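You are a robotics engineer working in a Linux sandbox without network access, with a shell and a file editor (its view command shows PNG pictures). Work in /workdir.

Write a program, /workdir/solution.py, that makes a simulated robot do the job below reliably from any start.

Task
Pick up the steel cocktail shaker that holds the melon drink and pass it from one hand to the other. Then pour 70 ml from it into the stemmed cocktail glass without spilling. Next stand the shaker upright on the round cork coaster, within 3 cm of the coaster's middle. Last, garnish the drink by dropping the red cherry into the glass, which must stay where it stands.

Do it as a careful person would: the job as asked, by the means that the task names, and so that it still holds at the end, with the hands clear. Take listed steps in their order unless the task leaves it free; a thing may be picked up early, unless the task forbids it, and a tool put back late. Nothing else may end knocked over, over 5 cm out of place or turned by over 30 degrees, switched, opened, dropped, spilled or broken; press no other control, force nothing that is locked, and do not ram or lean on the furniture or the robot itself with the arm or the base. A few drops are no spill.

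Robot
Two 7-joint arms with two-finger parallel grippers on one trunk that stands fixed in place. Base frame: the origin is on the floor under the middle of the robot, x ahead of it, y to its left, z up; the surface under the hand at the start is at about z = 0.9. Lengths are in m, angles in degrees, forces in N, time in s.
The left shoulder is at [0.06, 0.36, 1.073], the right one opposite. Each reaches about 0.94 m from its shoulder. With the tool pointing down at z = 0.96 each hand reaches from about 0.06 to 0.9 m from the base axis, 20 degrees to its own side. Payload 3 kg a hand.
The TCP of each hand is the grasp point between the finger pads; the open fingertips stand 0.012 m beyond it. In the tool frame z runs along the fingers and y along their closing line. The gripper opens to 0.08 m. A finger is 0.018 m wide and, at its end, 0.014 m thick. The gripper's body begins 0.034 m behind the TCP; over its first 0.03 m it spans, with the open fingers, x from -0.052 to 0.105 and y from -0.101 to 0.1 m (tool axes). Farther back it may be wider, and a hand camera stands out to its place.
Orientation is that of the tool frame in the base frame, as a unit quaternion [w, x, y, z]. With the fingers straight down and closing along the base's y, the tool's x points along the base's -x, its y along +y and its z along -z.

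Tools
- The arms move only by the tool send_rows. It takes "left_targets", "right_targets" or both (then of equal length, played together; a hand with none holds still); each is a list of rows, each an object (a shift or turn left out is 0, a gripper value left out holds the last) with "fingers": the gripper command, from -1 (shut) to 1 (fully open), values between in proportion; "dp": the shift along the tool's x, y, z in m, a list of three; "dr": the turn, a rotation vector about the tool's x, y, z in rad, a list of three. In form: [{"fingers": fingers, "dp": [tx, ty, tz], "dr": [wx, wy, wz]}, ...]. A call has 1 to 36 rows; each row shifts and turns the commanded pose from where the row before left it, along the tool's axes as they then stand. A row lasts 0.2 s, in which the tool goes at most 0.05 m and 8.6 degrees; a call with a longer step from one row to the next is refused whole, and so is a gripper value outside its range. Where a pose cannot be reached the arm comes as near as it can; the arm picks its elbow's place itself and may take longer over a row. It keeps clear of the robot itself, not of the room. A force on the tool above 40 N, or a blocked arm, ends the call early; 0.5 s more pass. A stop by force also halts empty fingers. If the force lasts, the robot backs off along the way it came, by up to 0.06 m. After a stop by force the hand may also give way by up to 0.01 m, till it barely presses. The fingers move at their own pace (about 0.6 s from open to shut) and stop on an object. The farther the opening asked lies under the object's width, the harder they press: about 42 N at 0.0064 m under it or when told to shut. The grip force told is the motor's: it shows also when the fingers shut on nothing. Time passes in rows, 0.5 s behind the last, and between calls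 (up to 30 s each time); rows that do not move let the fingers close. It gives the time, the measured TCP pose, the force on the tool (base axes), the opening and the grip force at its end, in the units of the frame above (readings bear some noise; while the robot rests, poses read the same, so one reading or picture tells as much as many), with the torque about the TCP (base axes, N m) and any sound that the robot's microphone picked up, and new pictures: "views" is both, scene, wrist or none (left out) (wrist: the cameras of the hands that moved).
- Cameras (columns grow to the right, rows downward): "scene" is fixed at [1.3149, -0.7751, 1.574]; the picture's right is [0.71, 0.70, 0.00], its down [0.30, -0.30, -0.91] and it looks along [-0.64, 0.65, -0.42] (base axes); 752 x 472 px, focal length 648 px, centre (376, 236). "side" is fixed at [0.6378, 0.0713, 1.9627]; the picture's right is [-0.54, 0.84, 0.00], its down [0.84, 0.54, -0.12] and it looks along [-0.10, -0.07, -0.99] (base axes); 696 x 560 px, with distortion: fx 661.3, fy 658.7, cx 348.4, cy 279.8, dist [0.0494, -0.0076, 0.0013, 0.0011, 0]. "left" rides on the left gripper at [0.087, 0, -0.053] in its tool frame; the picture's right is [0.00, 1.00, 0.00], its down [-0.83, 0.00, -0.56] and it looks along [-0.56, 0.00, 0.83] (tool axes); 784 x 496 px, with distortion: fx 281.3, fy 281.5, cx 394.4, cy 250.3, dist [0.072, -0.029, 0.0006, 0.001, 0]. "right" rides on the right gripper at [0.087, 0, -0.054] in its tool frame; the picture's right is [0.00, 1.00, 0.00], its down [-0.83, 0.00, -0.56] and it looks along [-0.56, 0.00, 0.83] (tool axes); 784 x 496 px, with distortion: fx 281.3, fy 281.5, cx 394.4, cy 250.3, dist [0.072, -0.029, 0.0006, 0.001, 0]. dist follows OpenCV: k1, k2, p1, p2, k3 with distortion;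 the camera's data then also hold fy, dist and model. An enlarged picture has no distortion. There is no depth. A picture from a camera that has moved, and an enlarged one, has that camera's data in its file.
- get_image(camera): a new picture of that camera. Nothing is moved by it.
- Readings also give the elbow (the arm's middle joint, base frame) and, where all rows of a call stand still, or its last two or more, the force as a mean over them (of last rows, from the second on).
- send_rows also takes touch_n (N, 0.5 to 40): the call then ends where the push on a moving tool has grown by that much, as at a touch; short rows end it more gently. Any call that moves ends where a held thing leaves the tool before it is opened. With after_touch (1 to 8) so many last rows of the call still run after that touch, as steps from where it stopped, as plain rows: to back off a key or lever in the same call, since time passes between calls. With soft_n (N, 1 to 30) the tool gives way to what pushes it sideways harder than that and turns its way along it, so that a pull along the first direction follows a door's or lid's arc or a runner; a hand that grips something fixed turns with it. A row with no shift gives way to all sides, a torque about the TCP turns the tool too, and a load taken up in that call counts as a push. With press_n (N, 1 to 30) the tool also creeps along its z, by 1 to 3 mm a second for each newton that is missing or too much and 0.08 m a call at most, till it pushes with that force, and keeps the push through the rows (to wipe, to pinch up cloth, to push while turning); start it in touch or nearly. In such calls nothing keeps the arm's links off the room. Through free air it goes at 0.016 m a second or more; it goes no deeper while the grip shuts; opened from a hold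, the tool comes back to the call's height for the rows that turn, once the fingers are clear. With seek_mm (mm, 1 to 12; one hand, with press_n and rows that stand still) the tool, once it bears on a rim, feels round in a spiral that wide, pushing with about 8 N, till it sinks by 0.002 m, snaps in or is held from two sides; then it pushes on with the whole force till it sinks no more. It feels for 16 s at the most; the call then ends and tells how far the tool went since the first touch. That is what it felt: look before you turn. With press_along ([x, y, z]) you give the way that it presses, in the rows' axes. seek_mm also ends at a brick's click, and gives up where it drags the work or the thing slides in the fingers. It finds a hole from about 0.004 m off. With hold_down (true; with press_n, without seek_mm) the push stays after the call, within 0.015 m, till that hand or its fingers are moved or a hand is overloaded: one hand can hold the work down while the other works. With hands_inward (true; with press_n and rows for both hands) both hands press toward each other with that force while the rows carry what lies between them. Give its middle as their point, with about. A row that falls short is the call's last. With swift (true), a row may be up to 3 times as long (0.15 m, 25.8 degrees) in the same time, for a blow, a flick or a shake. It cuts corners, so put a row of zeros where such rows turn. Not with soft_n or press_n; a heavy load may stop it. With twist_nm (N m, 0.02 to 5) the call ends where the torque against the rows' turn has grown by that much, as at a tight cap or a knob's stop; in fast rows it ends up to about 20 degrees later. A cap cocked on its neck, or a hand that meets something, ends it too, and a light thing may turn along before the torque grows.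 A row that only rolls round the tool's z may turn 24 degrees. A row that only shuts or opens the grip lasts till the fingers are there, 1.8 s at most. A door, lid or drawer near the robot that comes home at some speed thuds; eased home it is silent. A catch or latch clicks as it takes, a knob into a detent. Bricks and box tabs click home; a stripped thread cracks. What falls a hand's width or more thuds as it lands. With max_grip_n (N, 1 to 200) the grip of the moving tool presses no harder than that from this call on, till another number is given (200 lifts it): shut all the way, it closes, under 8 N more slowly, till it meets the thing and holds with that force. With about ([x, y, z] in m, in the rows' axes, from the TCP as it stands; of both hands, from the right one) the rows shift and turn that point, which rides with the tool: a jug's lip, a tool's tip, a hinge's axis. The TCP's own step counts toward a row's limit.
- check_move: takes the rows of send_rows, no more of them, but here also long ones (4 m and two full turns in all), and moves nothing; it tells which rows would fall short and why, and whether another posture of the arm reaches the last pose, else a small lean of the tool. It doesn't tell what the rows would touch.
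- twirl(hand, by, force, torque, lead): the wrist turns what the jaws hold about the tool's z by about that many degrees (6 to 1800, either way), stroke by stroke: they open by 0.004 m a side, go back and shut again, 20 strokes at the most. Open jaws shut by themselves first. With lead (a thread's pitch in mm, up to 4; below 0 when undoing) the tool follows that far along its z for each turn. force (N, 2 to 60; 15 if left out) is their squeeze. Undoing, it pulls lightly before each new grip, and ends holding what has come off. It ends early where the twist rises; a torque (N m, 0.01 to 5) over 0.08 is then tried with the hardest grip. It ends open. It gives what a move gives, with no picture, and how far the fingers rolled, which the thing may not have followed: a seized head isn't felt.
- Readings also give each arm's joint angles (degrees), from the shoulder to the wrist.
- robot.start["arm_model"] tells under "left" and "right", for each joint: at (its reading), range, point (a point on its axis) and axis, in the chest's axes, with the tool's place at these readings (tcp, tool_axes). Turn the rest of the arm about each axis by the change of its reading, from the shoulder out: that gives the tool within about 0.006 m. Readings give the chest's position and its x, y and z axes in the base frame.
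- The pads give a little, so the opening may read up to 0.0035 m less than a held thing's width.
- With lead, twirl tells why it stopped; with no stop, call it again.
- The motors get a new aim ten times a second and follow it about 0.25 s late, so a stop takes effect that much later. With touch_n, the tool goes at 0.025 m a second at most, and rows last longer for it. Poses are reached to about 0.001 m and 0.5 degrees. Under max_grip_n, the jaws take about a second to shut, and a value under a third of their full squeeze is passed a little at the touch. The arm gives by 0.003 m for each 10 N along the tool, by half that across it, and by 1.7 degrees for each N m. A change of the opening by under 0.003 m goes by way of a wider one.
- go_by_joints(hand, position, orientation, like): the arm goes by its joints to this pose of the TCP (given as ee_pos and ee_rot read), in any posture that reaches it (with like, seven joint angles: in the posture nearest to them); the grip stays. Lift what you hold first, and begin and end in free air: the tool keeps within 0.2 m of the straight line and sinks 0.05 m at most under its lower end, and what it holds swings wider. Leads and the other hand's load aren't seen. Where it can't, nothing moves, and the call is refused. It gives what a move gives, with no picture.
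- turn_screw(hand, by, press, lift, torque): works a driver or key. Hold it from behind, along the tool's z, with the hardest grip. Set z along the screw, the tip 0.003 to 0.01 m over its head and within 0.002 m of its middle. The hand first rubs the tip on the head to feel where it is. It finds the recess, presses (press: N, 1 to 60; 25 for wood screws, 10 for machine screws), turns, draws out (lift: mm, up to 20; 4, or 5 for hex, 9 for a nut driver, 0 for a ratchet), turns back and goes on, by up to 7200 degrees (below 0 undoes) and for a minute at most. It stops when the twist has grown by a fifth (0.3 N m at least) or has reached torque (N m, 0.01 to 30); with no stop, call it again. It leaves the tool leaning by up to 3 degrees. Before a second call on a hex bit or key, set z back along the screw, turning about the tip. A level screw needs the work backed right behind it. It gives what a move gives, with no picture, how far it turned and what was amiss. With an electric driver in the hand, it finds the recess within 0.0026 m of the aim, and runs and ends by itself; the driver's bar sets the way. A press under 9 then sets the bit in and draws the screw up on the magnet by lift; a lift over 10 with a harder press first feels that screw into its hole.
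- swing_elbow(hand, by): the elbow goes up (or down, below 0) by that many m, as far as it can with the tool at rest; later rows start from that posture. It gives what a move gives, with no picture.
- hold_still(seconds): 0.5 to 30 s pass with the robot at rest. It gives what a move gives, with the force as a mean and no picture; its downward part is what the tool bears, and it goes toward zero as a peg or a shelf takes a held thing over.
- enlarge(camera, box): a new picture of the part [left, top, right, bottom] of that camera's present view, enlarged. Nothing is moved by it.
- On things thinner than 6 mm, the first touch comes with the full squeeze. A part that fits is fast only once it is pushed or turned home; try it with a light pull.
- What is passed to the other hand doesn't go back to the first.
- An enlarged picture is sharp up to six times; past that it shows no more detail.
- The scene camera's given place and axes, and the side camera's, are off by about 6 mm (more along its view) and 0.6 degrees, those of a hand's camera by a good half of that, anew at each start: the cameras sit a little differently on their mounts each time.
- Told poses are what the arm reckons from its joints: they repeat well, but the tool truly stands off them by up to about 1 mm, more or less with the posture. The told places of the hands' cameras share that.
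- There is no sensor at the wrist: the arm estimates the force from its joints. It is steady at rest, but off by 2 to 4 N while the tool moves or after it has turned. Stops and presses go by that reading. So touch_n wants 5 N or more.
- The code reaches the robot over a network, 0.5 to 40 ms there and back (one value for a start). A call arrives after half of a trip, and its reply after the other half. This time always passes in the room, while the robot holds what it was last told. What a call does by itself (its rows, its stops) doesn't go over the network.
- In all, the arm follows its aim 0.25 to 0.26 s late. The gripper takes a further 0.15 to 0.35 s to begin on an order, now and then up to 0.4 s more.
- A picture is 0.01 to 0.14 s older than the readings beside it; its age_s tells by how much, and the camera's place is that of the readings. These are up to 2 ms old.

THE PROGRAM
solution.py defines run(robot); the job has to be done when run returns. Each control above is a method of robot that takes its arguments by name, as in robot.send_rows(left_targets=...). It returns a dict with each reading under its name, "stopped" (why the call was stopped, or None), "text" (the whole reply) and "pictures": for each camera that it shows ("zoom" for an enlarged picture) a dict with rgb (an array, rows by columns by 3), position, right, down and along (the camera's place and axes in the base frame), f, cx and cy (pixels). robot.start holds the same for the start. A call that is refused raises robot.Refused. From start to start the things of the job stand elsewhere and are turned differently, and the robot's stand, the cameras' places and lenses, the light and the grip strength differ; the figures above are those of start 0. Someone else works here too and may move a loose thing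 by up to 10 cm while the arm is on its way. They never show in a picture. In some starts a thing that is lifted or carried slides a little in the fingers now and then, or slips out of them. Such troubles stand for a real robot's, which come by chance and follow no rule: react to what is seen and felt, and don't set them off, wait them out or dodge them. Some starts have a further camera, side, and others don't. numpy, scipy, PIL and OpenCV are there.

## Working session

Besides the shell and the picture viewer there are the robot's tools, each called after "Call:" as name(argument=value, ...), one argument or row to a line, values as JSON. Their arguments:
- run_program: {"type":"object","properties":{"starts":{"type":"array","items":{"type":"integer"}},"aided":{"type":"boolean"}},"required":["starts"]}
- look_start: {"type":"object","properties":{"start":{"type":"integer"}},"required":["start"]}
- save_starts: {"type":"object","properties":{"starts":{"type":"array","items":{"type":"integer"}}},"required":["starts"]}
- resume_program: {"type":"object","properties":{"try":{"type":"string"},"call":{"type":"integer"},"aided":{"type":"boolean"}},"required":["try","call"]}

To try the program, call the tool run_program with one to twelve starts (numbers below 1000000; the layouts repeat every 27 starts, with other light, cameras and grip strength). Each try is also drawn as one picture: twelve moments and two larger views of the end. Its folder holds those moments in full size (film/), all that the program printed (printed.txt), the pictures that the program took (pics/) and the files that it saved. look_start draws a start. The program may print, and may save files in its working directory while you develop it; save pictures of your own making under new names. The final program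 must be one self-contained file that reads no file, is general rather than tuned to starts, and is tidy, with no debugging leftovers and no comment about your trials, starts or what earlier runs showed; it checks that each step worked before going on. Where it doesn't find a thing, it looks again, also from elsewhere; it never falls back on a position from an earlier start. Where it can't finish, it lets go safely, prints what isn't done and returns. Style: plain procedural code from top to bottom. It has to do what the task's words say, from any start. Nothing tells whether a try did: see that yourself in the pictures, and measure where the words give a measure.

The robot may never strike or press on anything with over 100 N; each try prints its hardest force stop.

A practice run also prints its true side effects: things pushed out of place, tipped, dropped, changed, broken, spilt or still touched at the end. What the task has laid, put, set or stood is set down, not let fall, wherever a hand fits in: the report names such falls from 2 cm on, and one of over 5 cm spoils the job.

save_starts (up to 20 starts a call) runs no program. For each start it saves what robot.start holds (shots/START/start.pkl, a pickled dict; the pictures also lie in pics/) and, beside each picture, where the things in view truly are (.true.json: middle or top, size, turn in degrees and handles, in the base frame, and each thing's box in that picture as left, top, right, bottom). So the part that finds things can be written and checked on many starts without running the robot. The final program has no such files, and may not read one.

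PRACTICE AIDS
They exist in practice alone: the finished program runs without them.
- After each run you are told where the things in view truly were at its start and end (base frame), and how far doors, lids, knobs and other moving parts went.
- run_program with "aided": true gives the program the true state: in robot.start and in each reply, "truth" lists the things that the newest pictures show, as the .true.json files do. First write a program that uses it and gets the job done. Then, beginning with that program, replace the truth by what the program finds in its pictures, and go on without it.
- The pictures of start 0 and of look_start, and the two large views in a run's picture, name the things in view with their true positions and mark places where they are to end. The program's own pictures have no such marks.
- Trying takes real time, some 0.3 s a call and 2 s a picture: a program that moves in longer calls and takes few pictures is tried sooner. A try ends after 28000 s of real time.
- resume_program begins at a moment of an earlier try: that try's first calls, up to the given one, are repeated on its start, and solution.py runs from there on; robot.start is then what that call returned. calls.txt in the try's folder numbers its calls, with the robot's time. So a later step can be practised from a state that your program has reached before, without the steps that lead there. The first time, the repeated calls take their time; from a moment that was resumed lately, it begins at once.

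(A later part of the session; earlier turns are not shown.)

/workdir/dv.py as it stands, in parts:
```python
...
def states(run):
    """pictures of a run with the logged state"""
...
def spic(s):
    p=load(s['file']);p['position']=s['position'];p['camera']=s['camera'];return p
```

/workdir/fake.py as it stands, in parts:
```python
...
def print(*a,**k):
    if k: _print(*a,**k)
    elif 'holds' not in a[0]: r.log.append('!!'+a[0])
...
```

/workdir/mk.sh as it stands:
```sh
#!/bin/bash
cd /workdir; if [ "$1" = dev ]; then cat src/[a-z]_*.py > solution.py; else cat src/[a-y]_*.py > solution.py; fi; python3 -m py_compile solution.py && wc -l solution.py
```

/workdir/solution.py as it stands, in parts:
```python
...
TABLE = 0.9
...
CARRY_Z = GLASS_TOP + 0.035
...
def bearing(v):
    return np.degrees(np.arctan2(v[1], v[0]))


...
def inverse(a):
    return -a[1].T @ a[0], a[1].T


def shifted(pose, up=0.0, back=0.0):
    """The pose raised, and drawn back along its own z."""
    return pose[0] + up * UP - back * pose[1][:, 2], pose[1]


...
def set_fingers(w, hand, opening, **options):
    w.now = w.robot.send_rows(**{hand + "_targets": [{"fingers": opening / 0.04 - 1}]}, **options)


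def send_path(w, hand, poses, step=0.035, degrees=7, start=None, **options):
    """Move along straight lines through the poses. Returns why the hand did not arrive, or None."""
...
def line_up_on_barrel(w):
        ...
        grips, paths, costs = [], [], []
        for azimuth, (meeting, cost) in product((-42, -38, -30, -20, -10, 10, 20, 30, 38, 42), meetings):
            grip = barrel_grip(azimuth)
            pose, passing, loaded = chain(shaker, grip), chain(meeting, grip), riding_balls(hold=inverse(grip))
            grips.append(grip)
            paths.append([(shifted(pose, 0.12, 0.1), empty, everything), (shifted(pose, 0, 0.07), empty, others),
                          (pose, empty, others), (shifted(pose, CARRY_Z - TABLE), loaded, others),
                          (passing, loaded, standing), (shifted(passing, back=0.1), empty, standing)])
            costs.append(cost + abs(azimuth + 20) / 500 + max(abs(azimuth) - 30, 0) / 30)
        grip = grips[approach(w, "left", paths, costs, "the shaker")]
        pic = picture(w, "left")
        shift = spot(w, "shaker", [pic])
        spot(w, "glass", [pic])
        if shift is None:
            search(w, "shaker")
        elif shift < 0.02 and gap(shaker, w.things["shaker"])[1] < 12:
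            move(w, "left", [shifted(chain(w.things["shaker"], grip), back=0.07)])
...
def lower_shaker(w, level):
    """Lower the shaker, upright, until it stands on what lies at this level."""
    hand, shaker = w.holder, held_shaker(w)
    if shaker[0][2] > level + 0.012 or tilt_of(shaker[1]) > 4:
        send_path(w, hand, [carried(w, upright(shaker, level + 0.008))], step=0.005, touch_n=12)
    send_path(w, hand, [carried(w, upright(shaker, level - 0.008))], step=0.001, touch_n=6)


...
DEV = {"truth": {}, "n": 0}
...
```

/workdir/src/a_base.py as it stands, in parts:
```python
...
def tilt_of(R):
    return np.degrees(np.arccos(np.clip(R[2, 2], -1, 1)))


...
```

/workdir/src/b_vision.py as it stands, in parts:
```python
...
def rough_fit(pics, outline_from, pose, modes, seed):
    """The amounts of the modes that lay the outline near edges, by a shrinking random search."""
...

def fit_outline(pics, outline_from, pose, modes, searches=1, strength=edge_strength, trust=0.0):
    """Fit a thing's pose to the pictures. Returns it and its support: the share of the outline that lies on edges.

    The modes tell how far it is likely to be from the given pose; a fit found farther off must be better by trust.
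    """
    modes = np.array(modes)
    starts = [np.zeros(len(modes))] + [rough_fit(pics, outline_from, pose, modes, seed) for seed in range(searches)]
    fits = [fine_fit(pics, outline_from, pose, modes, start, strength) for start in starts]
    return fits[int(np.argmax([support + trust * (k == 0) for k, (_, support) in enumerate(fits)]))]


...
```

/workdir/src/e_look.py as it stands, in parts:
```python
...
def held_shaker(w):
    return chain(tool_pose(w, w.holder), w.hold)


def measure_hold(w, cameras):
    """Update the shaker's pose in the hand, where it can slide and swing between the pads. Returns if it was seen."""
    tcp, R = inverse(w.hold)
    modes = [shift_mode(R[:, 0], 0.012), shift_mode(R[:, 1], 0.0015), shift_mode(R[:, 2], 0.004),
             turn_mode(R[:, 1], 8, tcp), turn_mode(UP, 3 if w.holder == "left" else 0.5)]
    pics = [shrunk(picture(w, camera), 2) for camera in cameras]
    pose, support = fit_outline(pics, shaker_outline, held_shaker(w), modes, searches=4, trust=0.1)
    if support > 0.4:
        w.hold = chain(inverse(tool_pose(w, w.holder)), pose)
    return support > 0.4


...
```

View /workdir/tmp/m.png

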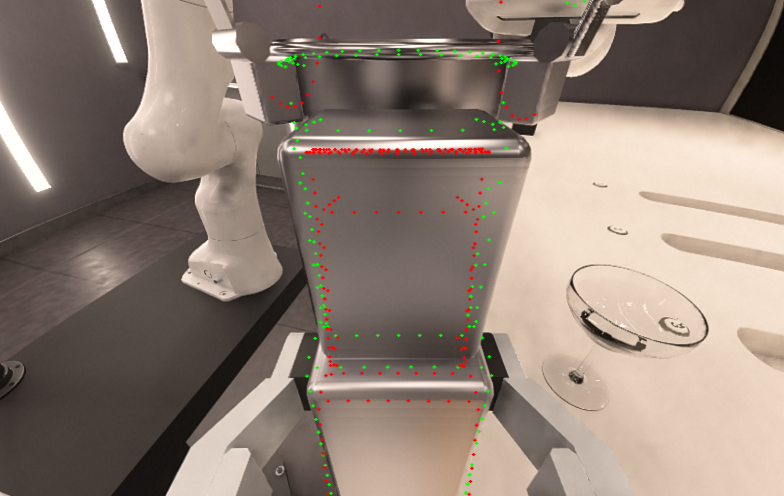

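```bash
cd /workdir; python3 - <<'E'
p='src/b_vision.py'; s=open(p).read()
s=s.replace('''def fit_outline(pics, outline_from, pose, modes, searches=1, strength=edge_strength, trust=0.0):''','''def fit_outline(pics, outline_from, pose, modes, searches=1, strength=edge_strength, trust=0.0, hints=()):''')
s=s.replace('''    The modes tell how far it is likely to be from the given pose; a fit found farther off must be better by trust.
    """
    modes = np.array(modes)
    starts = [np.zeros(len(modes))] + [rough_fit(pics, outline_from, pose, modes, seed) for seed in range(searches)]
''','''    The modes tell how far it is likely to be from the given pose; a fit found farther off must be better by trust.
    Hints are further amounts of the modes to start from.
    """
    modes = np.array(modes)
    starts = [np.zeros(len(modes)), *hints] + [rough_fit(pics, outline_from, pose, modes, k) for k in range(searches)]
''')
open(p,'w').write(s)
p='src/e_look.py'; s=open(p).read()
s=s.replace('''    pose, support = fit_outline(pics, shaker_outline, held_shaker(w), modes, searches=4, trust=0.1)
''','''    hints = [np.array([slide, 0, 0, swing, 0]) for slide, swing in product((0, -0.5), (-1.2, -0.6, 0.6, 1.2))]
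    pose, support = fit_outline(pics, shaker_outline, held_shaker(w), modes, searches=4, trust=0.1, hints=hints)
''')
open(p,'w').write(s)
E
cat > t_hall.py <<'E'
from dv import *
from multiprocessing import Pool
def one(run):
    out=[]
    try: S=states(run)
    except Exception as e: return out
    import re
    holds={int(m[1]):m[2] for m in re.finditer(r"HOLD #(\d+) (\[.*?\])",open(f'runs/{run}/log.txt').read())}
    byn={s['n']:s for s in S}
    for n,cams in holds.items():
        cams=eval(cams)
        ss=[byn.get(n-len(cams)+1+i) for i in range(len(cams))]
        if None in ss or [s['camera'] for s in ss]!=cams or ss[0]['holder'] is None or (n%3 and n>45): continue
        s=ss[-1];t=s['truth'].get('right cocktail shaker')
        if not t: continue
        pics={q['camera']:spic(q) for q in ss}
        w=SimpleNamespace(holder=s['holder'],hold=s['hold'])
        globals()['picture']=None
        import dv
        dv.picture=lambda w,c:pics[c]; dv.tool_pose=lambda w,h:s['tools'][h]
        t0=time.time();ok=dv.measure_hold(w,cams);p=dv.held_shaker(w)
        out.append((run,n,cams,ok,np.linalg.norm(p[0]+p[1]@[0.016,0,0.079]-t['centre'])*1000,tilt_of(p[1])-t['tilt'],time.time()-t0))
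    return out
if __name__=='__main__':
    runs=[f[5:-10] for f in sorted(glob.glob('runs/*/state.pkl')) if int(f[5:8])>=int(sys.argv[1])]
    R=sum(Pool(os.cpu_count()).map(one,runs),[])
    e=np.array([r[4] for r in R]);print(len(R),np.percentile(e,[50,90,99,100]).round(1),'time',np.mean([r[6] for r in R]))
    for r in R:
        if r[4]>6 or abs(r[5])>4 or not r[3]: print(r)
E
nproc; OMP_NUM_THREADS=1 OPENBLAS_NUM_THREADS=1 timeout 550 python3 t_hall.py 19
```

```text
2multiprocessing.pool.RemoteTraceback: 
"""
Traceback (most recent call last):
  File "/workdir/t_hall.py", line 8, in one
    holds={int(m[1]):m[2] for m in re.finditer(r"HOLD #(\d+) (\[.*?\])",open(f'runs/{run}/log.txt').read())}
                                                                        ~~~~^^^^^^^^^^^^^^^^^^^^^^^
FileNotFoundError: [Errno 2] No such file or directory: 'runs/019_start118/log.txt'
"""

The above exception was the direct cause of the following exception:

Traceback (most recent call last):
  File "/workdir/t_hall.py", line 26, in <module>
    R=sum(Pool(os.cpu_count()).map(one,runs),[])
          ~~~~~~~~~~~~~~~~~~~~~~~~^^^^^^^^^^
FileNotFoundError: [Errno 2] No such file or directory: 'runs/019_start118/log.txt'
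```

```bash
cd /workdir; OMP_NUM_THREADS=1 OPENBLAS_NUM_THREADS=1 timeout 570 python3 t_hall.py 22
```

```text
410 [ 1.4  2.6  6.  21.8] time 0.8796897736991324
('030_start221', 33, ['left', 'right'], False, np.float64(21.797792027187977), np.float64(-9.806736133407572), 1.5155575275421143)
('030_start221', 34, ['right'], True, np.float64(19.17745681523262), np.float64(-8.717311102300357), 0.7428574562072754)
('031_start221', 43, ['right'], True, np.float64(6.8091615422240865), np.float64(-0.2953248394807346), 0.6523163318634033)
('031_start221', 96, ['right'], True, np.float64(6.608770928705719), np.float64(-0.8042717144014802), 0.7372341156005859)
```

```bash
cd /workdir; ./mk.sh dev; sed -i 's/costs.append(cost + abs(azimuth + 20) \/ 500 + max(abs(azimuth) - 30, 0) \/ 30)/costs.append(cost + abs(azimuth - [-42, -30, -10, 20, 38, -38][int(w.robot.start["left_ee_pos"][0] * 1e4) % 6]) \/ 100)/' solution.py; cat >> solution.py <<'E'

_lift = lift_shaker
def lift_shaker(w, pose, slack):
    DEV["lifts"] = DEV.get("lifts", 0) + 1
    set_fingers(w, "left", 0.071)
    send_path(w, "left", [shifted(pose, 0.046)], step=0.008)
    set_fingers(w, "left", 0.052)
    print("  FORCED", DEV["lifts"], "grip azimuth", round(bearing(inverse(w.hold)[1][:, 2])))
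    send_path(w, "left", [shifted(pose, 0.06)], step=0.008)
    measure_hold(w, ["left"]); measure_hold(w, ["left"])
    if DEV["lifts"] == 1:
        lower_shaker(w, TABLE)
        return False
    send_path(w, "left", [shifted(pose, CARRY_Z - TABLE)], step=0.02)
    return True
E
```

```text
1600 solution.py
```

Call:
run_program(
  starts=[108,110,113,119,123,130],
  aided=true,
)

```text
start 108: the program ran to its end; ended at 250 s after 175 calls; force stops 0; side effects: none; picture: runs/032_start108/film.png
truly, at the start (base frame, m): right cocktail shaker middle [0.682, 0.238, 0.979], turned -90.0 degrees; cocktail glass middle [0.772, 0.073, 0.97], turned -81.0 degrees; coaster middle [0.638, -0.175, 0.903], turned 19.0 degrees; cocktail cherry middle [0.55, 0.15, 0.91], turned -37.0 degrees; right cocktail shaker lid middle [0.703, 0.282, 1.099], turned to 102.1 degrees (shut 0.0, open 104.0); right cocktail shaker strainer middle [0.697, 0.201, 1.105], turned to 102.0 degrees (shut 0.0, open 104.0)
truly, at the end (base frame, m): right cocktail shaker middle [0.625, -0.177, 0.985], turned 130.0 degrees; cocktail glass middle [0.772, 0.073, 0.97], turned -81.0 degrees; coaster middle [0.638, -0.175, 0.903], turned 19.0 degrees; cocktail cherry middle [0.784, 0.069, 1.003], turned -26.0 degrees; right cocktail shaker lid middle [0.637, -0.224, 1.105], turned to 100.9 degrees (shut 0.0, open 104.0); right cocktail shaker strainer middle [0.588, -0.159, 1.111], turned to 102.6 degrees (shut 0.0, open 104.0); lane drive switch middle [0.612, -0.65, 0.915], turned to 90.0 degrees (shut 0.0, open 90.0); lime wedge middle [0.761, -0.3, 0.909], turned -90.0 degrees
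truly, parts that move: right cocktail shaker lid turns from 0 (shut) to 104 (open) degrees: 102.1 at the start, 100.6 to 104 on the way, 100.9 at the end; right cocktail shaker strainer turns from 0 (shut) to 104 (open) degrees: 102 at the start, 101.6 to 102.6 on the way, 102.6 at the end; third lane button slides from 0 (shut) to 3 (open) mm: -0 at the start, -0 to -0 on the way, -0 at the end; fourth lane button slides from 0 (shut) to 3 (open) mm: -0 at the start, -0 to -0 on the way, -0 at the end; fifth lane button slides from 0 (shut) to 3 (open) mm: -0 at the start, -0 to -0 on the way, -0 at the end; lane drive switch turns from 0 (shut) to 90 (open) degrees: 90 at the start, 90 to 90 on the way, 90 at the end
The glass holds 68 ml.

start 110: the program ran to its end; ended at 258 s after 178 calls; force stops 0; side effects: none; picture: runs/032_start110/film.png
truly, at the start (base frame, m): right cocktail shaker middle [0.652, 0.413, 0.979], turned -90.0 degrees; cocktail glass middle [0.84, 0.114, 0.97], turned -100.0 degrees; coaster middle [0.853, -0.189, 0.903], turned -112.0 degrees; cocktail cherry middle [0.763, 0.317, 0.91], turned 48.0 degrees; right cocktail shaker strainer middle [0.667, 0.376, 1.105], turned to 102.0 degrees (shut 0.0, open 104.0); right cocktail shaker lid middle [0.673, 0.457, 1.099], turned to 102.1 degrees (shut 0.0, open 104.0)
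truly, at the end (base frame, m): right cocktail shaker middle [0.843, -0.19, 0.985], turned 120.0 degrees; cocktail glass middle [0.84, 0.114, 0.97], turned -100.0 degrees; coaster middle [0.853, -0.189, 0.903], turned -112.0 degrees; cocktail cherry middle [0.851, 0.113, 1.003], turned 71.0 degrees; right cocktail shaker lid middle [0.847, -0.238, 1.105], turned to 100.2 degrees (shut 0.0, open 104.0); right cocktail shaker strainer middle [0.81, -0.166, 1.111], turned to 102.6 degrees (shut 0.0, open 104.0); lime wedge middle [0.76, -0.263, 0.909], turned -90.0 degrees; third lane button middle [0.97, 0.289, 0.9], slid to -0.0 (shut 0.0, open 0.003); lane drive switch middle [0.662, -0.65, 0.915], turned to 90.0 degrees (shut 0.0, open 90.0); fourth lane button middle [0.976, -0.004, 0.9], slid to -0.0 (shut 0.0, open 0.003); fifth lane button middle [1.009, -0.296, 0.9], slid to -0.0 (shut 0.0, open 0.003); second lane button middle [0.992, 0.584, 0.9], slid to -0.0 (shut 0.0, open 0.003)
truly, parts that move: right cocktail shaker strainer turns from 0 (shut) to 104 (open) degrees: 102 at the start, 101.7 to 102.6 on the way, 102.6 at the end; right cocktail shaker lid turns from 0 (shut) to 104 (open) degrees: 102.1 at the start, 99.9 to 103.3 on the way, 100.2 at the end; third lane button slides from 0 (shut) to 3 (open) mm: -0 at the start, -0 to -0 on the way, -0 at the end; second lane button slides from 0 (shut) to 3 (open) mm: -0 at the start, -0 to -0 on the way, -0 at the end; fourth lane button slides from 0 (shut) to 3 (open) mm: -0 at the start, -0 to -0 on the way, -0 at the end; fifth lane button slides from 0 (shut) to 3 (open) mm: -0 at the start, -0 to -0 on the way, -0 at the end; lane drive switch turns from 0 (shut) to 90 (open) degrees: 90 at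 the start, 90 to 90 on the way, 90 at the end
The glass holds 70 ml.

start 113: the program ran to its end; ended at 255 s after 177 calls; force stops 0; side effects: none; picture: runs/032_start113/film.png
truly, at the start (base frame, m): right cocktail shaker middle [0.548, 0.464, 0.979], turned -90.0 degrees; cocktail glass middle [0.7, 0.155, 0.97], turned -103.0 degrees; coaster middle [0.616, -0.132, 0.903], turned 177.0 degrees; cocktail cherry middle [0.563, 0.299, 0.91], turned -73.0 degrees; right cocktail shaker strainer middle [0.563, 0.427, 1.105], turned to 102.0 degrees (shut 0.0, open 104.0); right cocktail shaker lid middle [0.569, 0.508, 1.099], turned to 102.1 degrees (shut 0.0, open 104.0)
truly, at the end (base frame, m): right cocktail shaker middle [0.609, -0.134, 0.985], turned 130.0 degrees; cocktail glass middle [0.7, 0.155, 0.97], turned -103.0 degrees; coaster middle [0.617, -0.132, 0.903], turned 177.0 degrees; cocktail cherry middle [0.687, 0.152, 1.004], turned -78.0 degrees; right cocktail shaker lid middle [0.621, -0.179, 1.105], turned to 99.0 degrees (shut 0.0, open 104.0); right cocktail shaker strainer middle [0.572, -0.115, 1.111], turned to 103.3 degrees (shut 0.0, open 104.0); lime wedge middle [0.66, -0.227, 0.909], turned -90.0 degrees; third lane button middle [0.87, 0.289, 0.9], slid to -0.0 (shut 0.0, open 0.003)
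truly, parts that move: right cocktail shaker strainer turns from 0 (shut) to 104 (open) degrees: 102 at the start, 102 to 103.3 on the way, 103.3 at the end; right cocktail shaker lid turns from 0 (shut) to 104 (open) degrees: 102.1 at the start, 98.7 to 103.1 on the way, 99 at the end; second lane button slides from 0 (shut) to 3 (open) mm: -0 at the start, -0 to -0 on the way, -0 at the end; third lane button slides from 0 (shut) to 3 (open) mm: -0 at the start, -0 to -0 on the way, -0 at the end; fourth lane button slides from 0 (shut) to 3 (open) mm: -0 at the start, -0 to -0 on the way, -0 at the end; fifth lane button slides from 0 (shut) to 3 (open) mm: -0 at the start, -0 to -0 on the way, -0 at the end
The glass holds 69 ml.

start 119: the program ran to its end; ended at 254 s after 172 calls; force stops 0; side effects: none; picture: runs/032_start119/film.png
truly, at the start (base frame, m): right cocktail shaker middle [0.625, 0.366, 0.979], turned -90.0 degrees; cocktail glass middle [0.586, -0.007, 0.97], turned 14.0 degrees; coaster middle [0.725, -0.129, 0.903], turned -22.0 degrees; cocktail cherry middle [0.499, 0.107, 0.91], turned 13.0 degrees; right cocktail shaker strainer middle [0.64, 0.329, 1.105], turned to 102.0 degrees (shut 0.0, open 104.0); right cocktail shaker lid middle [0.646, 0.41, 1.099], turned to 102.1 degrees (shut 0.0, open 104.0)
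truly, at the end (base frame, m): right cocktail shaker middle [0.719, -0.136, 0.985], turned 130.0 degrees; cocktail glass middle [0.586, -0.007, 0.97], turned 14.0 degrees; coaster middle [0.725, -0.129, 0.903], turned -22.0 degrees; right cocktail shaker strainer middle [0.683, -0.118, 1.111], turned to 103.1 degrees (shut 0.0, open 104.0); right cocktail shaker lid middle [0.732, -0.183, 1.105], turned to 100.8 degrees (shut 0.0, open 104.0); lime wedge middle [0.66, -0.267, 0.909], turned -90.0 degrees; lane drive switch middle [0.563, -0.65, 0.915], turned to 90.0 degrees (shut 0.0, open 90.0); fifth lane button middle [0.909, -0.296, 0.9], slid to -0.0 (shut 0.0, open 0.003); fourth lane button middle [0.876, -0.004, 0.9], slid to -0.0 (shut 0.0, open 0.003)
truly, parts that move: right cocktail shaker strainer turns from 0 (shut) to 104 (open) degrees: 102 at the start, 102 to 103.1 on the way, 103.1 at the end; right cocktail shaker lid turns from 0 (shut) to 104 (open) degrees: 102.1 at the start, 100.5 to 104 on the way, 100.8 at the end; third lane button slides from 0 (shut) to 3 (open) mm: -0 at the start, -0 to -0 on the way, -0 at the end; second lane button slides from 0 (shut) to 3 (open) mm: -0 at the start, -0 to -0 on the way, -0 at the end; fourth lane button slides from 0 (shut) to 3 (open) mm: -0 at the start, -0 to -0 on the way, -0 at the end; fifth lane button slides from 0 (shut) to 3 (open) mm: -0 at the start, -0 to -0 on the way, -0 at the end; lane drive switch turns from 0 (shut) to 90 (open) degrees: 90 at the start, 90 to 90 on the way, 90 at the end
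The glass holds 72 ml.

start 123: the program ran to its end; ended at 258 s after 172 calls; force stops 0; side effects: none; picture: runs/032_start123/film.png
truly, at the start (base frame, m): right cocktail shaker middle [0.599, 0.417, 0.979], turned -90.0 degrees; cocktail glass middle [0.723, 0.208, 0.97], turned 157.0 degrees; coaster middle [0.601, 0.024, 0.903], turned -164.0 degrees; cocktail cherry middle [0.655, 0.346, 0.91], turned 164.0 degrees; right cocktail shaker strainer middle [0.614, 0.38, 1.105], turned to 102.0 degrees (shut 0.0, open 104.0); right cocktail shaker lid middle [0.62, 0.461, 1.099], turned to 102.1 degrees (shut 0.0, open 104.0)
truly, at the end (base frame, m): right cocktail shaker middle [0.595, 0.018, 0.985], turned 151.0 degrees; cocktail glass middle [0.723, 0.208, 0.97], turned 157.0 degrees; coaster middle [0.602, 0.025, 0.903], turned -164.0 degrees; right cocktail shaker lid middle [0.624, -0.022, 1.105], turned to 101.4 degrees (shut 0.0, open 104.0); right cocktail shaker strainer middle [0.556, 0.022, 1.111], turned to 102.1 degrees (shut 0.0, open 104.0); lime wedge middle [0.71, -0.212, 0.909], turned -90.0 degrees; third lane button middle [0.92, 0.239, 0.9], slid to -0.0 (shut 0.0, open 0.003)
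truly, parts that move: right cocktail shaker strainer turns from 0 (shut) to 104 (open) degrees: 102 at the start, 100.5 to 102.1 on the way, 102.1 at the end; right cocktail shaker lid turns from 0 (shut) to 104 (open) degrees: 102.1 at the start, 100.8 to 104 on the way, 101.4 at the end; third lane button slides from 0 (shut) to 3 (open) mm: -0 at the start, -0 to -0 on the way, -0 at the end; second lane button slides from 0 (shut) to 3 (open) mm: -0 at the start, -0 to -0 on the way, -0 at the end; fourth lane button slides from 0 (shut) to 3 (open) mm: -0 at the start, -0 to -0 on the way, -0 at the end
  SETBACK the left hand has no clear way to the shaker
The glass holds 69 ml.

start 130: the program ran to its end; ended at 268 s after 179 calls; force stops 0; side effects: none; picture: runs/032_start130/film.png
truly, at the start (base frame, m): right cocktail shaker middle [0.532, 0.267, 0.979], turned -90.0 degrees; cocktail glass middle [0.712, -0.073, 0.97], turned 167.0 degrees; coaster middle [0.723, -0.223, 0.903], turned 154.0 degrees; cocktail cherry middle [0.595, -0.009, 0.91], turned 98.0 degrees; right cocktail shaker strainer middle [0.547, 0.23, 1.105], turned to 102.0 degrees (shut 0.0, open 104.0); right cocktail shaker lid middle [0.553, 0.311, 1.099], turned to 102.1 degrees (shut 0.0, open 104.0)
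truly, at the end (base frame, m): right cocktail shaker middle [0.712, -0.224, 0.985], turned 120.0 degrees; cocktail glass middle [0.712, -0.073, 0.97], turned 167.0 degrees; coaster middle [0.723, -0.223, 0.903], turned 154.0 degrees; right cocktail shaker lid middle [0.716, -0.272, 1.105], turned to 100.9 degrees (shut 0.0, open 104.0); lime wedge middle [0.66, -0.438, 0.909], turned -90.0 degrees; right cocktail shaker strainer middle [0.679, -0.199, 1.111], turned to 103.2 degrees (shut 0.0, open 104.0); third lane button middle [0.87, 0.239, 0.9], slid to -0.0 (shut 0.0, open 0.003)
truly, parts that move: right cocktail shaker strainer turns from 0 (shut) to 104 (open) degrees: 102 at the start, 102 to 103.2 on the way, 103.2 at the end; right cocktail shaker lid turns from 0 (shut) to 104 (open) degrees: 102.1 at the start, 100.6 to 104 on the way, 100.9 at the end; third lane button slides from 0 (shut) to 3 (open) mm: -0 at the start, -0 to -0 on the way, -0 at the end; fourth lane button slides from 0 (shut) to 3 (open) mm: -0 at the start, -0 to -0 on the way, -0 at the end; fifth lane button slides from 0 (shut) to 3 (open) mm: -0 at the start, -0 to -0 on the way, -0 at the end; lane drive switch turns from 0 (shut) to 90 (open) degrees: 90 at the start, 90 to 90 on the way, 90 at the end
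The glass holds 70 ml.
```

```bash
cd /workdir; for d in runs/032*; do echo "== $d"; grep -hE "FORCED|SETBACK|STOP|go_b" $d/log.txt | cut -c1-70,120-200 | head -8;  grep -hE "HOLD" $d/log.txt | head -8 | sed -E "s/mid \[[^]]*\]//; s/'foot.*//" | cut -c1-170 | awk 'NR==2||NR==4||NR==5||NR==7'; grep -h "SPOT.*shaker" $d/log.txt | sed -n 4p; done; echo; sed -n '/FORCED 1/,/FORCED 2/p' runs/032_start123/log.txt | cut -c1-200
```

```text
== runs/032_start108
  FORCED 1 grip azimuth 38
   #15 30s send l16 [0.65  0.224 1.053] [  14   14   16  129 -112   83ped in row 11 (left hand): the force on the tool changed by as much as was asked;
   #17 33s send l9 [0.649 0.224 1.046] [  15   14   16  129 -112   84 d in row 3 (left hand): the force on the tool changed by as much as was asked; th
   #22 41s go_b l0 [0.547 0.189 1.33 ] [  26  -30    1  135 -101   43 
  FORCED 2 grip azimuth 38
   #142 215s send r17 [ 0.607 -0.192  0.98 ] [  9   9  -1 144 145  67 ed in row 11 (right hand): the force on the tool changed by as much as was asked;
  HOLD #13 ['left'] sup 0.67 tcp [-0.0008 -0.0016  0.1524] pitch -4.1  tilt 7.2 yaw -87.8 {'centre': [0.681, 0.229, 0.997], 'yaw': -90.0, 'tilt': 7, 
  HOLD #34 ['left'] sup 0.63 tcp [-0.002  -0.0026  0.1516] pitch -3.9  tilt 6.8 yaw -113.7 {'centre': [0.658, 0.2, 0.997], 'yaw': -115.0, 'tilt': 7, 
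  HOLD #39 ['left'] sup 0.62 tcp [-0.0021 -0.0021  0.1513] pitch -3.7  tilt 0.5 yaw -149.1 {'centre': [0.508, -0.021, 1.155], 'yaw': -152.0, 'tilt': 5, 
  HOLD #50 ['right'] sup 0.61 tcp [0.0414 0.0002 0.074 ] pitch 1.3  tilt 2.1 yaw -150.6 {'centre': [0.508, -0.019, 1.154], 'yaw': -151.0, 'tilt': 3, 
  SPOT #20 shaker ['left'] shift 0.0121 [0.6606 0.2076 0.9   ] -23.5 ERR [-1.4  0.6]
== runs/032_start110
  FORCED 1 grip azimuth -38
   #21 34s send l16 [0.631 0.42  1.057] [-11   6 -12 136 110  78  36] row 9 (left hand): the force on the tool changed by as much as was asked; the com
  FORCED 2 grip azimuth -38
   #50 79s send l10 [0.501 0.    1.184] [ 11   5   7 118  83  93  57] w 10 (left hand): the force on the tool changed by as much as was asked; the comm
   #146 222s send r16 [ 0.817 -0.205  0.983] [ 16  34  -9 102 150  47 d in row 12 (right hand): the force on the tool changed by as much as was asked; 
  HOLD #19 ['left'] sup 0.71 tcp [-0.0017  0.0012  0.1538] pitch -0.5  tilt 3.5 yaw -93.3 {'centre': [0.651, 0.415, 0.993], 'yaw': -92.0, 'tilt': 4, 
  HOLD #38 ['left'] sup 0.70 tcp [0.     0.     0.1543] pitch 3.6  tilt 0.5 yaw -92.1 {'centre': [0.648, 0.42, 0.992], 'yaw': -91.0, 'tilt': 0, 
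  HOLD #43 ['left'] sup 0.70 tcp [-0.0007  0.0007  0.1543] pitch 0.2  tilt 3.5 yaw -164.7 {'centre': [0.505, -0.013, 1.152], 'yaw': -165.0, 'tilt': 3, 
  HOLD #54 ['right'] sup 0.59 tcp [0.0457 0.0001 0.0759] pitch 4.9  tilt 3.4 yaw -165.2 {'centre': [0.506, -0.013, 1.149], 'yaw': -165.0, 'tilt': 3, 
  SPOT #26 shaker ['left'] shift 0.0021 [0.6499 0.4191 0.9   ] -3.2 ERR [ 0.9 -0.9]
== runs/032_start113
  FORCED 1 grip azimuth -30
   #15 31s send l17 [0.529 0.465 1.054] [ -4 -11 -27 154 110  68  31] row 12 (left hand): the force on the tool changed by as much as was asked; the co
  FORCED 2 grip azimuth -30
   #145 221s send r17 [ 0.587 -0.152  0.982] [ 21   7  -6 146 151  63 ed in row 11 (right hand): the force on the tool changed by as much as was asked;
  HOLD #13 ['left'] sup 0.78 tcp [-0.0025  0.001   0.1541] pitch 2.5  tilt 1.0 yaw -90.2 {'centre': [0.548, 0.464, 0.994], 'yaw': -90.0, 'tilt': 0, 
  HOLD #32 ['left'] sup 0.78 tcp [-0.0029  0.0017  0.1544] pitch 2.0  tilt 1.1 yaw -89.2 {'centre': [0.547, 0.464, 0.993], 'yaw': -89.0, 'tilt': 0, 
  HOLD #37 ['left'] sup 0.71 tcp [-0.0026  0.002   0.1526] pitch 0.1  tilt 1.8 yaw -164.6 {'centre': [0.504, -0.016, 1.155], 'yaw': -165.0, 'tilt': 1, 
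  HOLD #48 ['right'] sup 0.58 tcp [0.0461 0.0011 0.0758] pitch 4.0  tilt 0.6 yaw -165.2 {'centre': [0.503, -0.015, 1.153], 'yaw': -165.0, 'tilt': 1, 
  SPOT #20 shaker ['left'] shift 0.0037 [0.5447 0.4644 0.9   ] 0.1 ERR [-2.3 -0.6]
== runs/032_start119
  FORCED 1 grip azimuth -38
   #15 31s send l17 [0.598 0.376 1.055] [  1  -1 -19 145 116  74  31]  row 14 (left hand): the force on the tool changed by as much as was asked; the c
  FORCED 2 grip azimuth -38
   #140 218s send r17 [ 0.695 -0.157  0.982] [ 14  20  -3 126 146  59 d in row 13 (right hand): the force on the tool changed by as much as was asked; 
  HOLD #13 ['left'] sup 0.67 tcp [-0.0076  0.0065  0.1569] pitch -0.8  tilt 4.1 yaw -92.5 {'centre': [0.623, 0.368, 0.992], 'yaw': -92.0, 'tilt': 3, 
  HOLD #32 ['left'] sup 0.69 tcp [-0.0088  0.0075  0.1608] pitch 2.0  tilt 1.0 yaw -96.2 {'centre': [0.617, 0.377, 0.993], 'yaw': -97.0, 'tilt': 3, 
  HOLD #37 ['left'] sup 0.63 tcp [-0.0088  0.0085  0.1596] pitch -1.1  tilt 2.5 yaw -165.4 {'centre': [0.509, -0.004, 1.16], 'yaw': -167.0, 'tilt': 5, 
  HOLD #48 ['right'] sup 0.54 tcp [ 0.0488 -0.0004  0.0748] pitch 4.6  tilt 6.0 yaw -165.5 {'centre': [0.507, -0.005, 1.159], 'yaw': -166.0, 'tilt': 6, 
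  SPOT #20 shaker ['left'] shift 0.006 [0.6205 0.3728 0.9   ] -4.7 ERR [ 1.5 -2.2]
== runs/032_start123
  FORCED 1 grip azimuth 38
   #15 32s send l17 [0.56  0.398 1.055] [  -1   -6   13  156 -129   78ped in row 12 (left hand): the force on the tool changed by as much as was asked;
   #17 35s send l10 [0.559 0.398 1.044] [   0   -4   13  156 -130   80ped in row 5 (left hand): the force on the tool changed by as much as was asked; 
  SETBACK the left hand has no clear way to the shaker
   #25 54s go_b l0 [0.473 0.437 1.33 ] [ 11 -54 -22 149  79  28  81] F
  FORCED 2 grip azimuth 10
   #49 89s send l10 [0.496 0.003 1.202] [ 53 -18 -18 139 134  41  33] ow 8 (left hand): the force on the tool changed by as much as was asked; the comm
   #140 221s send r17 [ 0.582 -0.009  0.988] [ 31  15  -5 132 140  61 ed in row 5 (right hand): the force on the tool changed by as much as was asked; 
  HOLD #13 ['left'] sup 0.63 tcp [-0.0019 -0.0034  0.1542] pitch -8.2  tilt 11.2 yaw -90.3 {'centre': [0.599, 0.403, 0.995], 'yaw': -95.0, 'tilt': 12, 
  HOLD #37 ['left'] sup 0.69 tcp [-0.0029 -0.0016  0.1555] pitch -1.9  tilt 4.9 yaw -126.9 {'centre': [0.565, 0.382, 0.99], 'yaw': -128.0, 'tilt': 7, 
  HOLD #42 ['left'] sup 0.72 tcp [-0.0039 -0.0008  0.1588] pitch -6.1  tilt 3.9 yaw -165.3 {'centre': [0.498, -0.01, 1.151], 'yaw': -167.0, 'tilt': 6, 
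  HOLD #53 ['right'] sup 0.53 tcp [ 0.0472 -0.0015  0.0762] pitch 4.9  tilt 4.2 yaw -165.0 {'centre': [0.499, -0.01, 1.148], 'yaw': -165.0, 'tilt': 4, 
  SPOT #20 shaker ['left'] shift 0.012 [0.5754 0.3797 0.9   ] -37.6 ERR [4.4 1.7]
== runs/032_start130
  FORCED 1 grip azimuth 30
   #15 32s send l16 [0.493 0.251 1.052] [  17  -11   21  160 -111   82ped in row 8 (left hand): the force on the tool changed by as much as was asked; 
   #17 34s send l9 [0.493 0.251 1.04 ] [  17   -8   22  160 -112   84 ed in row 5 (left hand): the force on the tool changed by as much as was asked; t
   #22 46s go_b l0 [0.449 0.336 1.33 ] [-29 -40   0 143  86  93  76] F
  FORCED 2 grip azimuth -38
   #147 230s send r17 [ 0.685 -0.24   0.983] [  4  16   0 133 151  63 ped in row 11 (right hand): the force on the tool changed by as much as was asked
  HOLD #13 ['left'] sup 0.63 tcp [-0.0037 -0.0023  0.1494] pitch -6.6  tilt 10.0 yaw -85.4 {'centre': [0.534, 0.26, 0.997], 'yaw': -86.0, 'tilt': 8, 
  HOLD #34 ['left'] sup 0.62 tcp [-0.0009  0.0017  0.1528] pitch 2.6  tilt 0.5 yaw -116.1 {'centre': [0.507, 0.238, 0.994], 'yaw': -116.0, 'tilt': 0, 
  HOLD #39 ['left'] sup 0.65 tcp [-0.0015  0.0013  0.1523] pitch 1.8  tilt 0.7 yaw -163.7 {'centre': [0.506, -0.015, 1.154], 'yaw': -164.0, 'tilt': 0, 
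  HOLD #50 ['right'] sup 0.45 tcp [0.0478 0.0011 0.0759] pitch 5.1  tilt 0.5 yaw -164.6 {'centre': [0.507, -0.016, 1.153], 'yaw': -165.0, 'tilt': 1, 
  SPOT #20 shaker ['left'] shift 0.0112 [0.5073 0.2365 0.9   ] -26.3 ERR [-0.7 -0.5]

  FORCED 1 grip azimuth 38
   #11 26s send l2 [0.582 0.417 1.068] [  -3  -10    9  150 -127   59  -30] F [-1.3, -0.6, -2.7] w 0.0691 25.4  
  HOLD #12 ['left'] sup 0.64 tcp [-0.0025 -0.0038  0.1546] pitch -7.7 mid [0.5897 0.4123 0.9904] tilt 10.7 yaw -89.7 {'centre': [0.599, 0.403, 0.995], 'yaw': -94.0, 'tilt': 12, 'foot_top_z': [0.91, 1.
  HOLD #13 ['left'] sup 0.63 tcp [-0.0019 -0.0034  0.1542] pitch -8.2 mid [0.5888 0.4113 0.9909] tilt 11.2 yaw -90.3 {'centre': [0.599, 0.403, 0.995], 'yaw': -95.0, 'tilt': 12, 'foot_top_z': [0.91, 1.
   #14 29s send l7 [0.559 0.398 1.063] [  -1   -7   13  156 -128   77  -24] F [1.9, -0.4, 0.2] w 0.0691 25.2  
   #15 32s send l17 [0.56  0.398 1.055] [  -1   -6   13  156 -129   78  -22] F [0.3, -0.2, 0.7] w 0.0689 25.3 STOP stopped in row 12 (left hand): the force on the tool changed by as much as was asked;
   #16 33s send l1 [0.559 0.398 1.055] [  -1   -6   13  156 -130   78  -22] F [0.0, 0.6, -3.5] w 0.077 0.0  
   #17 35s send l10 [0.559 0.398 1.044] [   0   -4   13  156 -130   80  -21] F [0.5, -1.4, -0.2] w 0.0772 0.4 STOP stopped in row 5 (left hand): the force on the tool changed by as much as was asked; 
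   #18 37s send l1 [0.56  0.398 1.043] [  -1   -4   13  156 -130   80  -20] F [1.3, -1.8, 0.6] w 0.0799 0.1  
   #19 38s send l5 [0.5   0.353 1.032] [   6   -8   19  163 -118   84  -20] F [0.1, 0.5, 0.3] w 0.0799 0.0  
  SPOT #20 shaker ['left'] shift 0.012 [0.5754 0.3797 0.9   ] -37.6 ERR [4.4 1.7]
  SETBACK the left hand has no clear way to the shaker
   #21 41s send l5 [0.422 0.292 1.167] [ 18 -44  22 169 -96  72 -48] F [-2.2, 0.6, -0.7] w 0.0799 0.1  
   #22 43s send r8 [ 0.517 -0.518  1.436] [-14  21 -40  69 102 151  90] F [-0.9, 0.1, -0.4] w 0.0799 0.0  
   #23 46s send r10 [ 0.499 -0.299  1.282] [  9  -9 -28 120  71 113  65] F [-1.4, -0.6, 0.7] w 0.0799 0.0  
  PLAN right its waiting place: 1.00 az 100 pitch 4
   #24 48s send l5 [0.424 0.293 1.33 ] [ 19 -54  13 155 -94  65 -73] F [-0.1, -2.3, -0.5] w 0.0799 0.0  
   #25 54s go_b l0 [0.473 0.437 1.33 ] [ 11 -54 -22 149  79  28  81] F [0.0, 4.1, 0.9] w 0.0799 0.1  
   #26 56s send l8 [0.472 0.436 1.134] [ 17 -48 -40 163 103  33  38] F [0.4, 3.9, 2.6] w 0.0799 0.1  
  PLAN left the shaker: 1.00 az -28 pitch 3
  SPOT #27 shaker ['left'] shift 0.0035 [0.5732 0.3779 0.9   ] -35.3 ERR [ 2.2 -0.1]
  SPOT #27 glass ['left'] shift None [0.7236 0.2119 1.04  ] 0.0 ERR [0.6 3.9]
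   #28 59s send l4 [0.495 0.418 1.012] [ 28 -22 -55 163 119  55  15] F [-1.4, 2.9, 2.3] w 0.0799 0.2  
  SPOT #29 shaker ['left'] shift 0.0011 [0.5723 0.3785 0.9   ] -35.8 ERR [1.3 0.5]
   #30 62s send l7 [0.558 0.389 1.008] [ 36  -8 -53 155 132  61  17] F [0.2, 3.9, 0.8] w 0.0799 0.0  
   #31 63s send l1 [0.558 0.389 1.008] [ 36  -8 -53 155 132  61  17] F [-0.9, 3.1, 0.9] w 0.0666 24.7  
   #32 64s send l1 [0.558 0.389 1.008] [ 36  -8 -53 155 132  61  17] F [0.0, 3.8, 0.3] w 0.0706 0.0  
   #33 66s send l6 [0.557 0.389 1.054] [ 34 -19 -49 154 129  50  19] F [-0.5, 4.2, 0.9] w 0.0706 0.0  
   #34 67s send l1 [0.557 0.389 1.054] [ 34 -19 -49 154 128  50  19] F [-0.3, 4.5, 1.9] w 0.0666 25.2  
  FORCED 2 grip azimuth 10
```

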